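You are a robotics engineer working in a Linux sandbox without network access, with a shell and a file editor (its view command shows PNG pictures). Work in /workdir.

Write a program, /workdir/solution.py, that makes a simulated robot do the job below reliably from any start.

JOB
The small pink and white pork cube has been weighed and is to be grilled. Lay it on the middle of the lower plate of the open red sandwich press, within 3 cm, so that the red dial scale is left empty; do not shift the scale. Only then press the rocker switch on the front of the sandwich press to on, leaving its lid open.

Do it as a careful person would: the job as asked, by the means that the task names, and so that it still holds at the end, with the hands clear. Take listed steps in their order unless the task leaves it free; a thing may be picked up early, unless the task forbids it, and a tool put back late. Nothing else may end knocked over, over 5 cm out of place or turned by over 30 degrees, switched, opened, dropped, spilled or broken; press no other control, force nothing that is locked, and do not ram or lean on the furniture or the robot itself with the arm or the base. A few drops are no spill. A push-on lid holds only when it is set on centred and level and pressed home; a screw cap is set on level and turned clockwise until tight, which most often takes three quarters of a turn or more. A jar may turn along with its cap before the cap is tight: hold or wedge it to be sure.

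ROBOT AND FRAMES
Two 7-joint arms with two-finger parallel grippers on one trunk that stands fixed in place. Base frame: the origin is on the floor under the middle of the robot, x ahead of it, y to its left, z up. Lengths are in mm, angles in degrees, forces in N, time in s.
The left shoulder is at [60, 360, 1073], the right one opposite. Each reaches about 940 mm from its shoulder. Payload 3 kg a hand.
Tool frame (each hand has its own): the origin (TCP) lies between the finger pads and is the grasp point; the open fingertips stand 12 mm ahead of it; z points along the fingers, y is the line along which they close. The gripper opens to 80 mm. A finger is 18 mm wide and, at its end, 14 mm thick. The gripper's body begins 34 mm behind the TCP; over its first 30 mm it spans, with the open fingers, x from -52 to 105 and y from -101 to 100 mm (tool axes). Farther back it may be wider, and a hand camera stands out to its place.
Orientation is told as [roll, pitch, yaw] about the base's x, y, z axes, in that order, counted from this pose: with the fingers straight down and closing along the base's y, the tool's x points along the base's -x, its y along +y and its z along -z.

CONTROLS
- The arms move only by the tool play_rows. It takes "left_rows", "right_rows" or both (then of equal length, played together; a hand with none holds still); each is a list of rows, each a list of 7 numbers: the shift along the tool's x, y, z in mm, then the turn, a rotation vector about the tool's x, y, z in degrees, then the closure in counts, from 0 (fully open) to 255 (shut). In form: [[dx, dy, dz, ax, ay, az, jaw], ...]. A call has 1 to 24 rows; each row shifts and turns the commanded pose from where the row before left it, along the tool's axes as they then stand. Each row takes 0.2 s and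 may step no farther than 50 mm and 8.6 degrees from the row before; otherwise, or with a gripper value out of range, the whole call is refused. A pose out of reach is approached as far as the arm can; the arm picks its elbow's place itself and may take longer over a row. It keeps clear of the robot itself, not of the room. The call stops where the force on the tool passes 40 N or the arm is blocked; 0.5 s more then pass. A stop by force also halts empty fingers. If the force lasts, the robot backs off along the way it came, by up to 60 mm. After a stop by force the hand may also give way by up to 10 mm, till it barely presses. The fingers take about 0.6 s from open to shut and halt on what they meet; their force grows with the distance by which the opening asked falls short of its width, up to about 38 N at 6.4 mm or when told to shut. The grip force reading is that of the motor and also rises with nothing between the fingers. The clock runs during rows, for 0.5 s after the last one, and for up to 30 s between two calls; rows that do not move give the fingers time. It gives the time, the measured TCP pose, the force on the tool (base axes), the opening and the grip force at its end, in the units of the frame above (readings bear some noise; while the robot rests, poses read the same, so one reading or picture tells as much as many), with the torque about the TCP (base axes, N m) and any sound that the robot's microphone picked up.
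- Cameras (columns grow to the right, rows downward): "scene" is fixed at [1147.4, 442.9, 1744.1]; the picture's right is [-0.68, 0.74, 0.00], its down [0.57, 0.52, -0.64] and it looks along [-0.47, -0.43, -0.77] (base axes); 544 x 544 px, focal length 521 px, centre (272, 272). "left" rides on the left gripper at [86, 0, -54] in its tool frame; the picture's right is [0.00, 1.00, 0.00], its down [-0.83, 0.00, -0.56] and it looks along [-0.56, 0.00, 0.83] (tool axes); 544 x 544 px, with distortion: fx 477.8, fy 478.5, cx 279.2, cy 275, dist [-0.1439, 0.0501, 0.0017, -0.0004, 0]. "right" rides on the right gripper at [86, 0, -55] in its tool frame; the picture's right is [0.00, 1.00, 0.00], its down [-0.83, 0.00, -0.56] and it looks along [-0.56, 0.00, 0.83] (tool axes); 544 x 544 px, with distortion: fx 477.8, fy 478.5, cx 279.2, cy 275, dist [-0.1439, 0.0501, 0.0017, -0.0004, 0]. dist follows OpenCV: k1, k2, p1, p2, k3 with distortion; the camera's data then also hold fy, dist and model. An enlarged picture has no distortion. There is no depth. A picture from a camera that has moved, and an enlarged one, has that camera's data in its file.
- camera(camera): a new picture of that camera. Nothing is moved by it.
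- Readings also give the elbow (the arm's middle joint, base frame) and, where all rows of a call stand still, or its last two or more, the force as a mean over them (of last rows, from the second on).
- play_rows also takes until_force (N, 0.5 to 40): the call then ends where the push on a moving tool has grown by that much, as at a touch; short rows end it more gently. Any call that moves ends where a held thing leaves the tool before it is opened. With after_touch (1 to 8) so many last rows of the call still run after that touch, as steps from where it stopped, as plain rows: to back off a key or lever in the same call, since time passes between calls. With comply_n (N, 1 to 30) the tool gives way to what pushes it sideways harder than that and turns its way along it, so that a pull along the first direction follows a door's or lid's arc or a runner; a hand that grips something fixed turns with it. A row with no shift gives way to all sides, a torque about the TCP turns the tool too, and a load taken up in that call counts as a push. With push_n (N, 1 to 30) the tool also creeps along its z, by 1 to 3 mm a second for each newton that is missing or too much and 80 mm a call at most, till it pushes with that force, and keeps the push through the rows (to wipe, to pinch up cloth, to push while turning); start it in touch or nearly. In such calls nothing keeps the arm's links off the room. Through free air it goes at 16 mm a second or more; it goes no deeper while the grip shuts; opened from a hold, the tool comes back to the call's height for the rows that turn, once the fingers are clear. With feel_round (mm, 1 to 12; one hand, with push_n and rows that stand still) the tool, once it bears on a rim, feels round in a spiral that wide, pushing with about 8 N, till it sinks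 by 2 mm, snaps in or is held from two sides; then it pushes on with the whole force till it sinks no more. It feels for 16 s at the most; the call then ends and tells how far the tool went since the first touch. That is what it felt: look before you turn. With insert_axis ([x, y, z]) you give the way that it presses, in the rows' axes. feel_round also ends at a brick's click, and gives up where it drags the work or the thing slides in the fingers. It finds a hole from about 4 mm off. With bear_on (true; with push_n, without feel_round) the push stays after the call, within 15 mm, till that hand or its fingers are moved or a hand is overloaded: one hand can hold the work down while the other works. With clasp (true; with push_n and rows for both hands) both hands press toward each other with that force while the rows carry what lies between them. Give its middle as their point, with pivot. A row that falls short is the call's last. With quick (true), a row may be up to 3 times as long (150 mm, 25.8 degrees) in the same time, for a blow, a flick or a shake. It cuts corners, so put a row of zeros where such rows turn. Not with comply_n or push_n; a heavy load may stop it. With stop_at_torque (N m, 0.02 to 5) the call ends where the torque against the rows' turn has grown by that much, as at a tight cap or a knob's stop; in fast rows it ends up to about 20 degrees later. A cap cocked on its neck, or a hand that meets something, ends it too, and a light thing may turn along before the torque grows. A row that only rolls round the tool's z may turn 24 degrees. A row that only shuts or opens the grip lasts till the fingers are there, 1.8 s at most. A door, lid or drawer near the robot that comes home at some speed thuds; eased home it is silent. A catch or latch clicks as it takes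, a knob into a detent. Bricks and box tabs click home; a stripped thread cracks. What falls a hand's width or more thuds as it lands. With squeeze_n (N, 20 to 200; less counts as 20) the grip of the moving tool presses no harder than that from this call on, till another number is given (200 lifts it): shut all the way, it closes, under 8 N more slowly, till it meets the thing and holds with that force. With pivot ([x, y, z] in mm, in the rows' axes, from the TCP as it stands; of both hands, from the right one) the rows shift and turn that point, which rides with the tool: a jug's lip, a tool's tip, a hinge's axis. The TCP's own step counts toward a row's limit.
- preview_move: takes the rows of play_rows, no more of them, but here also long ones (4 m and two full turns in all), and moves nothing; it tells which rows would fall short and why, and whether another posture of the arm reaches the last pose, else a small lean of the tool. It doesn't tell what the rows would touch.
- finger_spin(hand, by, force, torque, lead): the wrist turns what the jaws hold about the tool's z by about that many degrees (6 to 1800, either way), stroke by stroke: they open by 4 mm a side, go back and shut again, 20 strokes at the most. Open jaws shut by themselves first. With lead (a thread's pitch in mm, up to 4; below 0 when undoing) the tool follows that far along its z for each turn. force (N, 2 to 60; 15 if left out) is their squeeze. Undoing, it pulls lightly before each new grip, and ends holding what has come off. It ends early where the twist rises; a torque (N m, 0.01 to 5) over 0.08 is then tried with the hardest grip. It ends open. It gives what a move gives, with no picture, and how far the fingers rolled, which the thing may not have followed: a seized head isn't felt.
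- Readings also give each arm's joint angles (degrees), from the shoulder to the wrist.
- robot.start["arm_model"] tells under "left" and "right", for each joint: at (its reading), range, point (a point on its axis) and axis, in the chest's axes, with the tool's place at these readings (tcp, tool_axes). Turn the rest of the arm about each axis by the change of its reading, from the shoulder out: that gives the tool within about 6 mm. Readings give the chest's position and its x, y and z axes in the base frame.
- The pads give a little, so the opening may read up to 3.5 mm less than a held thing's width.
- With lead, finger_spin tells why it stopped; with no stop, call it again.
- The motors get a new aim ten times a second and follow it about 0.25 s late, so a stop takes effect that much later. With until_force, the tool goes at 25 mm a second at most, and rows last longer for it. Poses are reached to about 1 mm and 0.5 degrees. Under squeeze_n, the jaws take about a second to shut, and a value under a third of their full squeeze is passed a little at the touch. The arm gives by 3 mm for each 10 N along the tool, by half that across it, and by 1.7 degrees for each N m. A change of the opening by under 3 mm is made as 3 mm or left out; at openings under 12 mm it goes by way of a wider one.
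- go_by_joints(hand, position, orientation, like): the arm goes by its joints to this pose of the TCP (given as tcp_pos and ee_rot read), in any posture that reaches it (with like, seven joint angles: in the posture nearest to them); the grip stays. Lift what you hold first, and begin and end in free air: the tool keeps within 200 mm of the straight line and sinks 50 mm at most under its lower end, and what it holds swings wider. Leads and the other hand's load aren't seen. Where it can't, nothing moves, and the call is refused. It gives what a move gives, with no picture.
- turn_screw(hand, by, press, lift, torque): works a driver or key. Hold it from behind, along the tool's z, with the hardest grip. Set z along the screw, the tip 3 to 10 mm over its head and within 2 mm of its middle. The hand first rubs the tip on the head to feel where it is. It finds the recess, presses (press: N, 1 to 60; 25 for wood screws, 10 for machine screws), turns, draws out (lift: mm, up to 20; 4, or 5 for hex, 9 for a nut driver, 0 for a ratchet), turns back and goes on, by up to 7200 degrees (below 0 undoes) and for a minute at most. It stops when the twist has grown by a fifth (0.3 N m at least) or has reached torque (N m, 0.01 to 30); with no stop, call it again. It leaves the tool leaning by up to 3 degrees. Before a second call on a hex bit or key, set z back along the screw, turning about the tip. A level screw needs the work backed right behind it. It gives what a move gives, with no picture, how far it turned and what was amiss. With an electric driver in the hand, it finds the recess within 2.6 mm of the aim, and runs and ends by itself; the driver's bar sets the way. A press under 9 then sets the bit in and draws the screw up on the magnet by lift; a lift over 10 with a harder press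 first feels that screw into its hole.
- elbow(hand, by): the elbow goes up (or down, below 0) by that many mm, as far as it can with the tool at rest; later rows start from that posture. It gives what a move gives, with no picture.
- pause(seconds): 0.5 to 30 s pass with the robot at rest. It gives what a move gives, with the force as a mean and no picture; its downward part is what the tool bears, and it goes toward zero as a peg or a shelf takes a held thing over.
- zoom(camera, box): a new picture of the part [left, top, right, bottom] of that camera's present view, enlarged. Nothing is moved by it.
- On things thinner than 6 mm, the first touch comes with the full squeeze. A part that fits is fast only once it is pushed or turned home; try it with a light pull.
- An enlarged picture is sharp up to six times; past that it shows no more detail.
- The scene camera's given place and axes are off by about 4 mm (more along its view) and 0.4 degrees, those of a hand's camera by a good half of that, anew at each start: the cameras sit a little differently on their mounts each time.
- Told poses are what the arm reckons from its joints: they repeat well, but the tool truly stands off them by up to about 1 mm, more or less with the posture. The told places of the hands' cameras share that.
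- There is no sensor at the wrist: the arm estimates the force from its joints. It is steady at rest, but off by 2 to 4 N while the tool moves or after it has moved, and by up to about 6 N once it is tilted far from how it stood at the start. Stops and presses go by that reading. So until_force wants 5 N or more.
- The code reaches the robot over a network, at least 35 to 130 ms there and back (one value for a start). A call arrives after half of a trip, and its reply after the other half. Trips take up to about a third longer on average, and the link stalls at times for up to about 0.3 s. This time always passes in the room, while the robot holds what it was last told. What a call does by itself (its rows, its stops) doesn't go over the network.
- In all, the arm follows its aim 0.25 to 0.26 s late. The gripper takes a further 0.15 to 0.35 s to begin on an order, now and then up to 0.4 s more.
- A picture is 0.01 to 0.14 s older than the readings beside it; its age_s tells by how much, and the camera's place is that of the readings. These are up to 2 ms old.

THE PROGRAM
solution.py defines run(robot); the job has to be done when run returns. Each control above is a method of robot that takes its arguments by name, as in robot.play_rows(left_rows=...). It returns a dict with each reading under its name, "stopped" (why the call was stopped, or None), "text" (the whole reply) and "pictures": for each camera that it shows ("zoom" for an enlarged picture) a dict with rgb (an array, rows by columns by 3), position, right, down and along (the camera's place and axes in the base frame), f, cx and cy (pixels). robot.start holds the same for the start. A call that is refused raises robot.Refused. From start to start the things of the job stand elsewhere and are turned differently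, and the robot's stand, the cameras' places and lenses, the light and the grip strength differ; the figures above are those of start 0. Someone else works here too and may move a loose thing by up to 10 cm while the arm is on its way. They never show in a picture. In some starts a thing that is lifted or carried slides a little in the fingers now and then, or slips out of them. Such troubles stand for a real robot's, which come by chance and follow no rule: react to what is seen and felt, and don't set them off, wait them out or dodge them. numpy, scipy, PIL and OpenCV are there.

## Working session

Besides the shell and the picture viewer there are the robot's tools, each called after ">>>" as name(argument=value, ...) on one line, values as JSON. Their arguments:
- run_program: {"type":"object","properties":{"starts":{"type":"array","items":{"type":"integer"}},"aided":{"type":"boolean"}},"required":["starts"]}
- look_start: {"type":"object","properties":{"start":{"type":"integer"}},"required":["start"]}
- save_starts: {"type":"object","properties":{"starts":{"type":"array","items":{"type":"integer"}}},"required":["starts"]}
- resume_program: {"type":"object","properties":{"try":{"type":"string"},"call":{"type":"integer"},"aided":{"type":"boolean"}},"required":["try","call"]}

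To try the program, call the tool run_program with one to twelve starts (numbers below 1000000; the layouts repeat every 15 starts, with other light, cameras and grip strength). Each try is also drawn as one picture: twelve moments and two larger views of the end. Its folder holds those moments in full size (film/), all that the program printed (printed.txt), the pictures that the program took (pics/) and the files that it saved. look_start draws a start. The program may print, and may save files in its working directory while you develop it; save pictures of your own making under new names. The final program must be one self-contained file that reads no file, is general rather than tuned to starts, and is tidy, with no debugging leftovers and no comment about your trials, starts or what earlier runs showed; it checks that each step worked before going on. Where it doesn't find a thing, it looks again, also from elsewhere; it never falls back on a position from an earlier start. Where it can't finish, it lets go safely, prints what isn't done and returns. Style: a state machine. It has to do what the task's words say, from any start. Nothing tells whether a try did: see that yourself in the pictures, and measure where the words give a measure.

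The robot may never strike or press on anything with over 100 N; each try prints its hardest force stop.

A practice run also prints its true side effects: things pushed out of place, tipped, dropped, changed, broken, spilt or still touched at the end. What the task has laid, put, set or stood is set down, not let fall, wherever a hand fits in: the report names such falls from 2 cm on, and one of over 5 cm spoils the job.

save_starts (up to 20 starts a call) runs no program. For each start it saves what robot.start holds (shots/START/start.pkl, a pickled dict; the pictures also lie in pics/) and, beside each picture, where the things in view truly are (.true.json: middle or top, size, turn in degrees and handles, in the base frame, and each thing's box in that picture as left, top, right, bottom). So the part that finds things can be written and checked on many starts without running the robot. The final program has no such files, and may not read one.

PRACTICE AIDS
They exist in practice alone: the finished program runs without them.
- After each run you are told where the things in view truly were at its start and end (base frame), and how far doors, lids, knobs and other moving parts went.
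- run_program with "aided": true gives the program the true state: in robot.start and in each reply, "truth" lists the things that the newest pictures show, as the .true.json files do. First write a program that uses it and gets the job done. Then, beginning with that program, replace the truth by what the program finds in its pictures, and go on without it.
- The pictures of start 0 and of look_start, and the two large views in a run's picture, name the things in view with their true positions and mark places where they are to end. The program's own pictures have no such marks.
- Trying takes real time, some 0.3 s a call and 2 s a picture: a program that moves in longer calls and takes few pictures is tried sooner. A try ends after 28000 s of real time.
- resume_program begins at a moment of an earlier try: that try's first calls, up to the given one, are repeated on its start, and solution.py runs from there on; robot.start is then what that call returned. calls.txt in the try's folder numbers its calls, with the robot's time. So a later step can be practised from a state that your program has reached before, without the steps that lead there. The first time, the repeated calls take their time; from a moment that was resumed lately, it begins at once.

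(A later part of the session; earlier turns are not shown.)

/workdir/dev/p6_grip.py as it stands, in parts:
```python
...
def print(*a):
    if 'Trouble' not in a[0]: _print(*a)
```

>>> run_program(starts=[185,186,187,188,189,190,191,192,193,194,195,196])

```text
start 185: the program ran to its end; ended at 130 s after 58 calls; force stops 0; side effects: none; picture: runs/029_start185/film.png
truly, at the start (base frame, mm): pork cube middle [657.0, -267.0, 1093.0], turned -44.0 degrees; second sandwich press plate top [839.0, 90.0, 938.0], turned -90.0 degrees; sandwich press switch middle [719.0, -20.0, 908.0], turned to -7.0 degrees (shut -7.0, open 7.0); dial scale middle [659.0, -269.0, 962.0], turned 46.0 degrees; scale pan middle [657.0, -267.0, 1080.0], slid to 0.2 (shut -3.0, open 24.0); calculator middle [660.0, -470.0, 890.0], turned -80.0 degrees
truly, at the end (base frame, mm): pork cube middle [838.0, 90.0, 950.0], turned -19.0 degrees; second sandwich press plate top [839.0, 90.0, 938.0], turned -90.0 degrees; sandwich press switch middle [719.0, -20.0, 907.0], turned to 7.0 degrees (shut -7.0, open 7.0); dial scale middle [659.0, -269.0, 962.0], turned 46.0 degrees; scale pan middle [657.0, -267.0, 1081.0], slid to 0.0 (shut -3.0, open 24.0)
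truly, parts that move: sandwich press switch turns from -7 (shut) to 7 (open) degrees: -7 at the start, -7 to 7 on the way, 7 at the end; scale pan slides from -3 (shut) to 24 (open) mm: 0.2 at the start, 0 to 0.2 on the way, 0 at the end; radio volume knob turns from 0 (shut) to 270 (open) degrees: 0 at the start, 0 to 0 on the way, 0 at the end; radio tuning knob turns from 0 (shut) to 270 (open) degrees: 0 at the start, 0 to 0 on the way, 0 at the end; battery drawer slides from 0 (shut) to 370 (open) mm: 0 at the start, 0 to 0 on the way, 0 at the end; sandwich press plate turns from 0 (shut) to 100 (open) degrees: 100 at the start, 100 to 100 on the way, 100 at the end; game drawer slides from 0 (shut) to 370 (open) mm: 0 at the start, 0 to 0 on the way, 0 at the end; right cake case door slides from 0 (shut) to 240 (open) mm: 0 at the start, 0 to 0 on the way, 0 at the end
Trouble in 'carry': the left arm was stopped: stopped in row 8 (left hand): the held thing left the tool; the commanded pose is now the measured one.
Done: the cube lies on the middle of the plate and the press is on.

start 186: the program ran to its end; ended at 93 s after 42 calls; force stops 0; side effects: none; picture: runs/029_start186/film.png
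truly, at the start (base frame, mm): pork cube middle [777.0, -84.0, 1093.0], turned 64.0 degrees; second sandwich press plate top [839.0, 190.0, 938.0], turned -90.0 degrees; sandwich press switch middle [719.0, 80.0, 908.0], turned to -7.0 degrees (shut -7.0, open 7.0); dial scale middle [778.0, -82.0, 962.0], turned 154.0 degrees; scale pan middle [777.0, -84.0, 1080.0], slid to 0.2 (shut -3.0, open 24.0); calculator middle [660.0, -370.0, 890.0], turned -80.0 degrees
truly, at the end (base frame, mm): pork cube middle [841.0, 193.0, 950.0], turned 78.0 degrees; second sandwich press plate top [839.0, 190.0, 938.0], turned -90.0 degrees; sandwich press switch middle [719.0, 80.0, 907.0], turned to 7.0 degrees (shut -7.0, open 7.0); dial scale middle [778.0, -82.0, 962.0], turned 154.0 degrees
truly, parts that move: sandwich press switch turns from -7 (shut) to 7 (open) degrees: -7 at the start, -7 to 7 on the way, 7 at the end; scale pan slides from -3 (shut) to 24 (open) mm: 0.2 at the start, 0 to 0.2 on the way, 0 at the end; sandwich press plate turns from 0 (shut) to 100 (open) degrees: 100 at the start, 100 to 100 on the way, 100 at the end; radio volume knob turns from 0 (shut) to 270 (open) degrees: 0 at the start, 0 to 0 on the way, 0 at the end; radio tuning knob turns from 0 (shut) to 270 (open) degrees: 0 at the start, 0 to 0 on the way, 0 at the end; game drawer slides from 0 (shut) to 370 (open) mm: 0 at the start, 0 to 0 on the way, 0 at the end; battery drawer slides from 0 (shut) to 370 (open) mm: 0 at the start, 0 to 0 on the way, 0 at the end; receipt drawer slides from 0 (shut) to 370 (open) mm: 0 at the start, 0 to 0 on the way, 0 at the end
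Done: the cube lies on the middle of the plate and the press is on.

start 187: the program ran to its end; ended at 196 s after 94 calls; force stops 0; side effects: none; picture: runs/029_start187/film.png
truly, at the start (base frame, mm): pork cube middle [824.0, -159.0, 1093.0], turned -96.0 degrees; second sandwich press plate top [839.0, 140.0, 938.0], turned -90.0 degrees; sandwich press switch middle [719.0, 30.0, 908.0], turned to -7.0 degrees (shut -7.0, open 7.0); dial scale middle [824.0, -162.0, 962.0], turned -6.0 degrees; right cake case door middle [788.0, 520.0, 1060.0], slid to 0.0 (shut 0.0, open 240.0); scale pan middle [824.0, -159.0, 1080.0], slid to 0.2 (shut -3.0, open 24.0); steamed cake middle [905.0, 450.0, 1070.0], turned -90.0 degrees
truly, at the end (base frame, mm): pork cube middle [840.0, 145.0, 950.0], turned -126.0 degrees; second sandwich press plate top [839.0, 140.0, 938.0], turned -90.0 degrees; sandwich press switch middle [719.0, 29.0, 907.0], turned to 7.0 degrees (shut -7.0, open 7.0); dial scale middle [824.0, -162.0, 962.0], turned -6.0 degrees
truly, parts that move: sandwich press switch turns from -7 (shut) to 7 (open) degrees: -7 at the start, -7 to 7 on the way, 7 at the end; right cake case door slides from 0 (shut) to 240 (open) mm: 0 at the start, 0 to 0 on the way, 0 at the end; scale pan slides from -3 (shut) to 24 (open) mm: 0.2 at the start, 0 to 0.3 on the way, 0 at the end; radio volume knob turns from 0 (shut) to 270 (open) degrees: 0 at the start, 0 to 0 on the way, 0 at the end; radio tuning knob turns from 0 (shut) to 270 (open) degrees: 0 at the start, 0 to 0 on the way, 0 at the end; sandwich press plate turns from 0 (shut) to 100 (open) degrees: 100 at the start, 100 to 100 on the way, 100 at the end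; battery drawer slides from 0 (shut) to 370 (open) mm: 0 at the start, 0 to 0 on the way, 0 at the end; game drawer slides from 0 (shut) to 370 (open) mm: 0 at the start, 0 to 0 on the way, 0 at the end
Trouble in 'carry': the left arm was stopped: stopped in row 7 (left hand): the held thing left the tool; the commanded pose is now the measured one.
Trouble in 'carry': the left arm was stopped: stopped in row 3 (left hand): the held thing left the tool; the commanded pose is now the measured one.
Done: the cube lies on the middle of the plate and the press is on.

start 188: the program ran to its end; ended at 134 s after 65 calls; force stops 0; side effects: none; picture: runs/029_start188/film.png
truly, at the start (base frame, mm): pork cube middle [844.0, -187.0, 1093.0], turned -137.0 degrees; second sandwich press plate top [889.0, 140.0, 938.0], turned -90.0 degrees; sandwich press switch middle [769.0, 30.0, 908.0], turned to -7.0 degrees (shut -7.0, open 7.0); dial scale middle [842.0, -189.0, 962.0], turned -47.0 degrees; scale pan middle [844.0, -187.0, 1080.0], slid to 0.2 (shut -3.0, open 24.0); right cake case door middle [838.0, 520.0, 1060.0], slid to 0.0 (shut 0.0, open 240.0); calculator middle [710.0, -420.0, 890.0], turned -80.0 degrees; steamed cake middle [955.0, 450.0, 1070.0], turned -90.0 degrees
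truly, at the end (base frame, mm): pork cube middle [882.0, 143.0, 950.0], turned 165.0 degrees; second sandwich press plate top [889.0, 140.0, 938.0], turned -90.0 degrees; sandwich press switch middle [769.0, 30.0, 907.0], turned to 7.0 degrees (shut -7.0, open 7.0); dial scale middle [842.0, -189.0, 962.0], turned -47.0 degrees
truly, parts that move: sandwich press switch turns from -7 (shut) to 7 (open) degrees: -7 at the start, -7 to 7 on the way, 7 at the end; scale pan slides from -3 (shut) to 24 (open) mm: 0.2 at the start, 0 to 0.2 on the way, 0 at the end; right cake case door slides from 0 (shut) to 240 (open) mm: 0 at the start, 0 to 0 on the way, 0 at the end; radio volume knob turns from 0 (shut) to 270 (open) degrees: 0 at the start, 0 to 0 on the way, 0 at the end; radio tuning knob turns from 0 (shut) to 270 (open) degrees: 0 at the start, 0 to 0 on the way, 0 at the end; sandwich press plate turns from 0 (shut) to 100 (open) degrees: 100 at the start, 100 to 100 on the way, 100 at the end; battery drawer slides from 0 (shut) to 370 (open) mm: 0 at the start, 0 to 0 on the way, 0 at the end; game drawer slides from 0 (shut) to 370 (open) mm: 0 at the start, 0 to 0 on the way, 0 at the end
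The cube isn't seen between the fingers; aiming again.
Done: the cube lies on the middle of the plate and the press is on.

start 189: the program ran to its end; ended at 96 s after 44 calls; force stops 0; side effects: none; picture: runs/029_start189/film.png
truly, at the start (base frame, mm): pork cube middle [638.0, -159.0, 1093.0], turned -90.0 degrees; second sandwich press plate top [839.0, 190.0, 938.0], turned -90.0 degrees; sandwich press switch middle [719.0, 80.0, 908.0], turned to -7.0 degrees (shut -7.0, open 7.0); dial scale middle [638.0, -162.0, 962.0], turned 0.0 degrees; scale pan middle [638.0, -159.0, 1080.0], slid to 0.2 (shut -3.0, open 24.0); right cake case door middle [788.0, 570.0, 1060.0], slid to 0.0 (shut 0.0, open 240.0); steamed cake middle [905.0, 500.0, 1070.0], turned -90.0 degrees; sandwich press middle [856.0, 190.0, 914.0], turned -90.0 degrees
truly, at the end (base frame, mm): pork cube middle [841.0, 188.0, 950.0], turned -102.0 degrees; second sandwich press plate top [839.0, 190.0, 938.0], turned -90.0 degrees; sandwich press switch middle [719.0, 79.0, 907.0], turned to 7.0 degrees (shut -7.0, open 7.0); dial scale middle [638.0, -162.0, 962.0], turned 0.0 degrees; scale pan middle [638.0, -159.0, 1081.0], slid to 0.0 (shut -3.0, open 24.0)
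truly, parts that move: sandwich press switch turns from -7 (shut) to 7 (open) degrees: -7 at the start, -7 to 7 on the way, 7 at the end; scale pan slides from -3 (shut) to 24 (open) mm: 0.2 at the start, 0 to 0.2 on the way, 0 at the end; right cake case door slides from 0 (shut) to 240 (open) mm: 0 at the start, 0 to 0 on the way, 0 at the end; radio volume knob turns from 0 (shut) to 270 (open) degrees: 0 at the start, 0 to 0 on the way, 0 at the end; radio tuning knob turns from 0 (shut) to 270 (open) degrees: 0 at the start, 0 to 0 on the way, 0 at the end; battery drawer slides from 0 (shut) to 370 (open) mm: 0 at the start, 0 to 0 on the way, 0 at the end; sandwich press plate turns from 0 (shut) to 100 (open) degrees: 100 at the start, 100 to 100 on the way, 100 at the end; game drawer slides from 0 (shut) to 370 (open) mm: 0 at the start, 0 to 0 on the way, 0 at the end
Done: the cube lies on the middle of the plate and the press is on.

start 190: the program ran to its end; ended at 120 s after 56 calls; force stops 0; side effects: none; picture: runs/029_start190/film.png
truly, at the start (base frame, mm): pork cube middle [738.0, -133.0, 1093.0], turned -109.0 degrees; second sandwich press plate top [839.0, 140.0, 938.0], turned -90.0 degrees; sandwich press switch middle [719.0, 30.0, 908.0], turned to -7.0 degrees (shut -7.0, open 7.0); dial scale middle [737.0, -135.0, 962.0], turned -19.0 degrees; scale pan middle [738.0, -133.0, 1080.0], slid to 0.2 (shut -3.0, open 24.0)
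truly, at the end (base frame, mm): pork cube middle [842.0, 141.0, 950.0], turned -55.0 degrees; second sandwich press plate top [839.0, 140.0, 938.0], turned -90.0 degrees; sandwich press switch middle [719.0, 30.0, 907.0], turned to 7.0 degrees (shut -7.0, open 7.0); dial scale middle [737.0, -135.0, 962.0], turned -19.0 degrees; scale pan middle [738.0, -133.0, 1081.0], slid to 0.0 (shut -3.0, open 24.0)
truly, parts that move: sandwich press switch turns from -7 (shut) to 7 (open) degrees: -7 at the start, -7 to 7 on the way, 7 at the end; scale pan slides from -3 (shut) to 24 (open) mm: 0.2 at the start, 0 to 0.2 on the way, 0 at the end; sandwich press plate turns from 0 (shut) to 100 (open) degrees: 100 at the start, 100 to 100 on the way, 100 at the end; radio volume knob turns from 0 (shut) to 270 (open) degrees: 0 at the start, 0 to 0 on the way, 0 at the end; radio tuning knob turns from 0 (shut) to 270 (open) degrees: 0 at the start, 0 to 0 on the way, 0 at the end; game drawer slides from 0 (shut) to 370 (open) mm: 0 at the start, 0 to 0 on the way, 0 at the end; battery drawer slides from 0 (shut) to 370 (open) mm: 0 at the start, 0 to 0 on the way, 0 at the end; right cake case door slides from 0 (shut) to 240 (open) mm: 0 at the start, 0 to 0 on the way, 0 at the end
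Trouble in 'carry': the left arm was stopped: stopped in row 4 (left hand): the held thing left the tool; the commanded pose is now the measured one.
Done: the cube lies on the middle of the plate and the press is on.

start 191: the program ran to its end; ended at 264 s after 91 calls; force stops 0; side effects: none; picture: runs/029_start191/film.png
truly, at the start (base frame, mm): pork cube middle [639.0, -207.0, 1093.0], turned -163.0 degrees; second sandwich press plate top [839.0, 140.0, 938.0], turned -90.0 degrees; sandwich press switch middle [719.0, 30.0, 908.0], turned to -7.0 degrees (shut -7.0, open 7.0); dial scale middle [637.0, -208.0, 962.0], turned -73.0 degrees; scale pan middle [639.0, -207.0, 1080.0], slid to 0.2 (shut -3.0, open 24.0)
truly, at the end (base frame, mm): pork cube middle [841.0, 139.0, 950.0], turned -176.0 degrees; second sandwich press plate top [839.0, 140.0, 938.0], turned -90.0 degrees; sandwich press switch middle [719.0, 30.0, 907.0], turned to 7.0 degrees (shut -7.0, open 7.0); dial scale middle [637.0, -208.0, 962.0], turned -73.0 degrees; scale pan middle [639.0, -207.0, 1081.0], slid to 0.0 (shut -3.0, open 24.0)
truly, parts that move: sandwich press switch turns from -7 (shut) to 7 (open) degrees: -7 at the start, -7 to 7 on the way, 7 at the end; scale pan slides from -3 (shut) to 24 (open) mm: 0.2 at the start, 0 to 0.2 on the way, 0 at the end; radio volume knob turns from 0 (shut) to 270 (open) degrees: 0 at the start, 0 to 0 on the way, 0 at the end; radio tuning knob turns from 0 (shut) to 270 (open) degrees: 0 at the start, 0 to 0 on the way, 0 at the end; battery drawer slides from 0 (shut) to 370 (open) mm: 0 at the start, 0 to 0 on the way, 0 at the end; sandwich press plate turns from 0 (shut) to 100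 (open) degrees: 100 at the start, 100 to 100 on the way, 100 at the end; right cake case door slides from 0 (shut) to 240 (open) mm: 0 at the start, 0 to 0 on the way, 0 at the end; game drawer slides from 0 (shut) to 370 (open) mm: 0 at the start, 0 to 0 on the way, 0 at the end
The cube isn't seen between the fingers; aiming again.
The cube isn't seen between the fingers; aiming again.
Trouble in 'aim_at_cube': the cube isn't where it was.
Trouble in 'aim_at_cube': the cube isn't where it was.
Done: the cube lies on the middle of the plate and the press is on.

start 192: the program ran to its end; ended at 119 s after 56 calls; force stops 0; side effects: none; picture: runs/029_start192/film.png
truly, at the start (base frame, mm): pork cube middle [756.0, -144.0, 1093.0], turned 71.0 degrees; second sandwich press plate top [839.0, 140.0, 938.0], turned -90.0 degrees; sandwich press switch middle [719.0, 30.0, 908.0], turned to -7.0 degrees (shut -7.0, open 7.0); dial scale middle [757.0, -142.0, 962.0], turned 161.0 degrees; scale pan middle [756.0, -144.0, 1080.0], slid to 0.2 (shut -3.0, open 24.0)
truly, at the end (base frame, mm): pork cube middle [838.0, 141.0, 950.0], turned 124.0 degrees; second sandwich press plate top [839.0, 140.0, 938.0], turned -90.0 degrees; sandwich press switch middle [719.0, 30.0, 907.0], turned to 7.0 degrees (shut -7.0, open 7.0); dial scale middle [757.0, -142.0, 962.0], turned 161.0 degrees; scale pan middle [756.0, -144.0, 1081.0], slid to 0.0 (shut -3.0, open 24.0)
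truly, parts that move: sandwich press switch turns from -7 (shut) to 7 (open) degrees: -7 at the start, -7 to 7 on the way, 7 at the end; scale pan slides from -3 (shut) to 24 (open) mm: 0.2 at the start, 0 to 0.2 on the way, 0 at the end; sandwich press plate turns from 0 (shut) to 100 (open) degrees: 100 at the start, 100 to 100 on the way, 100 at the end; radio volume knob turns from 0 (shut) to 270 (open) degrees: 0 at the start, 0 to 0 on the way, 0 at the end; radio tuning knob turns from 0 (shut) to 270 (open) degrees: 0 at the start, 0 to 0 on the way, 0 at the end; game drawer slides from 0 (shut) to 370 (open) mm: 0 at the start, 0 to 0 on the way, 0 at the end; battery drawer slides from 0 (shut) to 370 (open) mm: 0 at the start, 0 to 0 on the way, 0 at the end; right cake case door slides from 0 (shut) to 240 (open) mm: 0 at the start, 0 to 0 on the way, 0 at the end
Trouble in 'carry': the left arm was stopped: stopped in row 3 (left hand): the held thing left the tool; the commanded pose is now the measured one.
Done: the cube lies on the middle of the plate and the press is on.

start 193: the program ran to its end; ended at 100 s after 46 calls; force stops 0; side effects: none; picture: runs/029_start193/film.png
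truly, at the start (base frame, mm): pork cube middle [724.0, -96.0, 1093.0], turned 110.0 degrees; second sandwich press plate top [889.0, 190.0, 938.0], turned -90.0 degrees; sandwich press switch middle [769.0, 80.0, 908.0], turned to -7.0 degrees (shut -7.0, open 7.0); dial scale middle [723.0, -94.0, 962.0], turned -160.0 degrees; scale pan middle [724.0, -96.0, 1080.0], slid to 0.2 (shut -3.0, open 24.0); calculator middle [710.0, -370.0, 890.0], turned -80.0 degrees
truly, at the end (base frame, mm): pork cube middle [889.0, 194.0, 950.0], turned 118.0 degrees; second sandwich press plate top [889.0, 190.0, 938.0], turned -90.0 degrees; sandwich press switch middle [769.0, 80.0, 907.0], turned to 7.0 degrees (shut -7.0, open 7.0); dial scale middle [723.0, -94.0, 962.0], turned -160.0 degrees; scale pan middle [724.0, -96.0, 1081.0], slid to 0.0 (shut -3.0, open 24.0)
truly, parts that move: sandwich press switch turns from -7 (shut) to 7 (open) degrees: -7 at the start, -7 to 7 on the way, 7 at the end; scale pan slides from -3 (shut) to 24 (open) mm: 0.2 at the start, 0 to 0.2 on the way, 0 at the end; radio volume knob turns from 0 (shut) to 270 (open) degrees: 0 at the start, 0 to 0 on the way, 0 at the end; radio tuning knob turns from 0 (shut) to 270 (open) degrees: 0 at the start, 0 to 0 on the way, 0 at the end; sandwich press plate turns from 0 (shut) to 100 (open) degrees: 100 at the start, 100 to 100 on the way, 100 at the end; battery drawer slides from 0 (shut) to 370 (open) mm: 0 at the start, 0 to 0 on the way, 0 at the end; game drawer slides from 0 (shut) to 370 (open) mm: 0 at the start, 0 to 0 on the way, 0 at the end; receipt drawer slides from 0 (shut) to 370 (open) mm: 0 at the start, 0 to 0 on the way, 0 at the end
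Done: the cube lies on the middle of the plate and the press is on.

start 194: the program ran to its end; ended at 92 s after 43 calls; force stops 0; side effects: none; picture: runs/029_start194/film.png
truly, at the start (base frame, mm): pork cube middle [804.0, -125.0, 1093.0], turned -18.0 degrees; second sandwich press plate top [839.0, 140.0, 938.0], turned -90.0 degrees; sandwich press switch middle [719.0, 30.0, 908.0], turned to -7.0 degrees (shut -7.0, open 7.0); dial scale middle [806.0, -126.0, 962.0], turned 72.0 degrees; right cake case door middle [788.0, 520.0, 1060.0], slid to 0.0 (shut 0.0, open 240.0); steamed cake middle [905.0, 450.0, 1070.0], turned -90.0 degrees; scale pan middle [804.0, -125.0, 1080.0], slid to 0.2 (shut -3.0, open 24.0); steamed cake middle [905.0, 510.0, 1070.0], turned -90.0 degrees
truly, at the end (base frame, mm): pork cube middle [835.0, 140.0, 950.0], turned -16.0 degrees; second sandwich press plate top [839.0, 140.0, 938.0], turned -90.0 degrees; sandwich press switch middle [719.0, 30.0, 907.0], turned to 7.0 degrees (shut -7.0, open 7.0); dial scale middle [806.0, -126.0, 962.0], turned 72.0 degrees
truly, parts that move: sandwich press switch turns from -7 (shut) to 7 (open) degrees: -7 at the start, -7 to 7 on the way, 7 at the end; right cake case door slides from 0 (shut) to 240 (open) mm: 0 at the start, 0 to 0 on the way, 0 at the end; scale pan slides from -3 (shut) to 24 (open) mm: 0.2 at the start, 0 to 0.2 on the way, 0 at the end; sandwich press plate turns from 0 (shut) to 100 (open) degrees: 100 at the start, 100 to 100 on the way, 100 at the end; radio volume knob turns from 0 (shut) to 270 (open) degrees: 0 at the start, 0 to 0 on the way, 0 at the end; radio tuning knob turns from 0 (shut) to 270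 (open) degrees: 0 at the start, 0 to 0 on the way, 0 at the end; game drawer slides from 0 (shut) to 370 (open) mm: 0 at the start, 0 to 0 on the way, 0 at the end; battery drawer slides from 0 (shut) to 370 (open) mm: 0 at the start, 0 to 0 on the way, 0 at the end
Done: the cube lies on the middle of the plate and the press is on.

start 195: the program ran to its end; ended at 145 s after 67 calls; force stops 0; side effects: none; picture: runs/029_start195/film.png
truly, at the start (base frame, mm): pork cube middle [844.0, -229.0, 1093.0], turned -36.0 degrees; second sandwich press plate top [889.0, 140.0, 938.0], turned -90.0 degrees; sandwich press switch middle [769.0, 30.0, 908.0], turned to -7.0 degrees (shut -7.0, open 7.0); dial scale middle [846.0, -231.0, 962.0], turned 54.0 degrees; right cake case door middle [838.0, 520.0, 1060.0], slid to 0.0 (shut 0.0, open 240.0); scale pan middle [844.0, -229.0, 1080.0], slid to 0.2 (shut -3.0, open 24.0)
truly, at the end (base frame, mm): pork cube middle [891.0, 142.0, 950.0], turned -14.0 degrees; second sandwich press plate top [889.0, 140.0, 938.0], turned -90.0 degrees; sandwich press switch middle [769.0, 30.0, 907.0], turned to 7.0 degrees (shut -7.0, open 7.0); dial scale middle [846.0, -231.0, 962.0], turned 54.0 degrees
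truly, parts that move: sandwich press switch turns from -7 (shut) to 7 (open) degrees: -7 at the start, -7 to 7 on the way, 7 at the end; right cake case door slides from 0 (shut) to 240 (open) mm: 0 at the start, 0 to 0 on the way, 0 at the end; scale pan slides from -3 (shut) to 24 (open) mm: 0.2 at the start, 0 to 0.2 on the way, 0 at the end; radio volume knob turns from 0 (shut) to 270 (open) degrees: 0 at the start, 0 to 0 on the way, 0 at the end; radio tuning knob turns from 0 (shut) to 270 (open) degrees: 0 at the start, 0 to 0 on the way, 0 at the end; sandwich press plate turns from 0 (shut) to 100 (open) degrees: 100 at the start, 100 to 100 on the way, 100 at the end; battery drawer slides from 0 (shut) to 370 (open) mm: 0 at the start, 0 to 0 on the way, 0 at the end; game drawer slides from 0 (shut) to 370 (open) mm: 0 at the start, 0 to 0 on the way, 0 at the end
The cube isn't seen between the fingers; aiming again.
Done: the cube lies on the middle of the plate and the press is on.

start 196: the program ran to its end; ended at 119 s after 58 calls; force stops 0; side effects: none; picture: runs/029_start196/film.png
truly, at the start (base frame, mm): pork cube middle [692.0, -161.0, 1093.0], turned -21.0 degrees; second sandwich press plate top [889.0, 140.0, 938.0], turned -90.0 degrees; sandwich press switch middle [769.0, 30.0, 908.0], turned to -7.0 degrees (shut -7.0, open 7.0); dial scale middle [694.0, -162.0, 962.0], turned 69.0 degrees; scale pan middle [692.0, -161.0, 1080.0], slid to 0.2 (shut -3.0, open 24.0); calculator middle [710.0, -420.0, 890.0], turned -80.0 degrees
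truly, at the end (base frame, mm): pork cube middle [889.0, 140.0, 950.0], turned -15.0 degrees; second sandwich press plate top [889.0, 140.0, 938.0], turned -90.0 degrees; sandwich press switch middle [769.0, 30.0, 907.0], turned to 7.0 degrees (shut -7.0, open 7.0); dial scale middle [694.0, -162.0, 962.0], turned 69.0 degrees; scale pan middle [692.0, -161.0, 1081.0], slid to 0.0 (shut -3.0, open 24.0)
truly, parts that move: sandwich press switch turns from -7 (shut) to 7 (open) degrees: -7 at the start, -7 to 7 on the way, 7 at the end; scale pan slides from -3 (shut) to 24 (open) mm: 0.2 at the start, 0 to 0.3 on the way, 0 at the end; radio volume knob turns from 0 (shut) to 270 (open) degrees: 0 at the start, 0 to 0 on the way, 0 at the end; radio tuning knob turns from 0 (shut) to 270 (open) degrees: 0 at the start, 0 to 0 on the way, 0 at the end; battery drawer slides from 0 (shut) to 370 (open) mm: 0 at the start, 0 to 0 on the way, 0 at the end; game drawer slides from 0 (shut) to 370 (open) mm: 0 at the start, 0 to 0 on the way, 0 at the end; sandwich press plate turns from 0 (shut) to 100 (open) degrees: 100 at the start, 100 to 100 on the way, 100 at the end; receipt drawer slides from 0 (shut) to 370 (open) mm: 0 at the start, 0 to 0 on the way, 0 at the end
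Trouble in 'grasp': the left arm was stopped: stopped in row 6 (left hand): the held thing left the tool; the commanded pose is now the measured one.
Done: the cube lies on the middle of the plate and the press is on.
```

```bash
cd /workdir && cmp solution.py dev/final_v6.py && python3 - <<'EOF'
from PIL import Image, ImageDraw
import glob,os
S=range(185,197); W=Image.new('RGB',(4*400,3*400))
for i,s in enumerate(S):
    im=Image.open(f'runs/029_start{s}/film.png').convert('RGB').crop((120,600,520,1000))
    ImageDraw.Draw(im).text((6,6),str(s),fill=(0,255,255)); W.paste(im,(i%4*400,i//4*400))
W.save('dev/ends29.jpg',quality=88)
F=[f for f in sorted(glob.glob('runs/029_start191/pics/*.png')) if '000_' not in f]; print(len(F))
W=Image.new('RGB',(6*272,-(-len(F)//6)*272))
for i,f in enumerate(F):
    im=Image.open(f).convert('RGB').resize((272,272)); ImageDraw.Draw(im).text((4,4),os.path.basename(f),fill=(0,255,255)); W.paste(im,(i%6*272,i//6*272))
W.save('dev/v.jpg',quality=88)
EOF
```

```text
28
```

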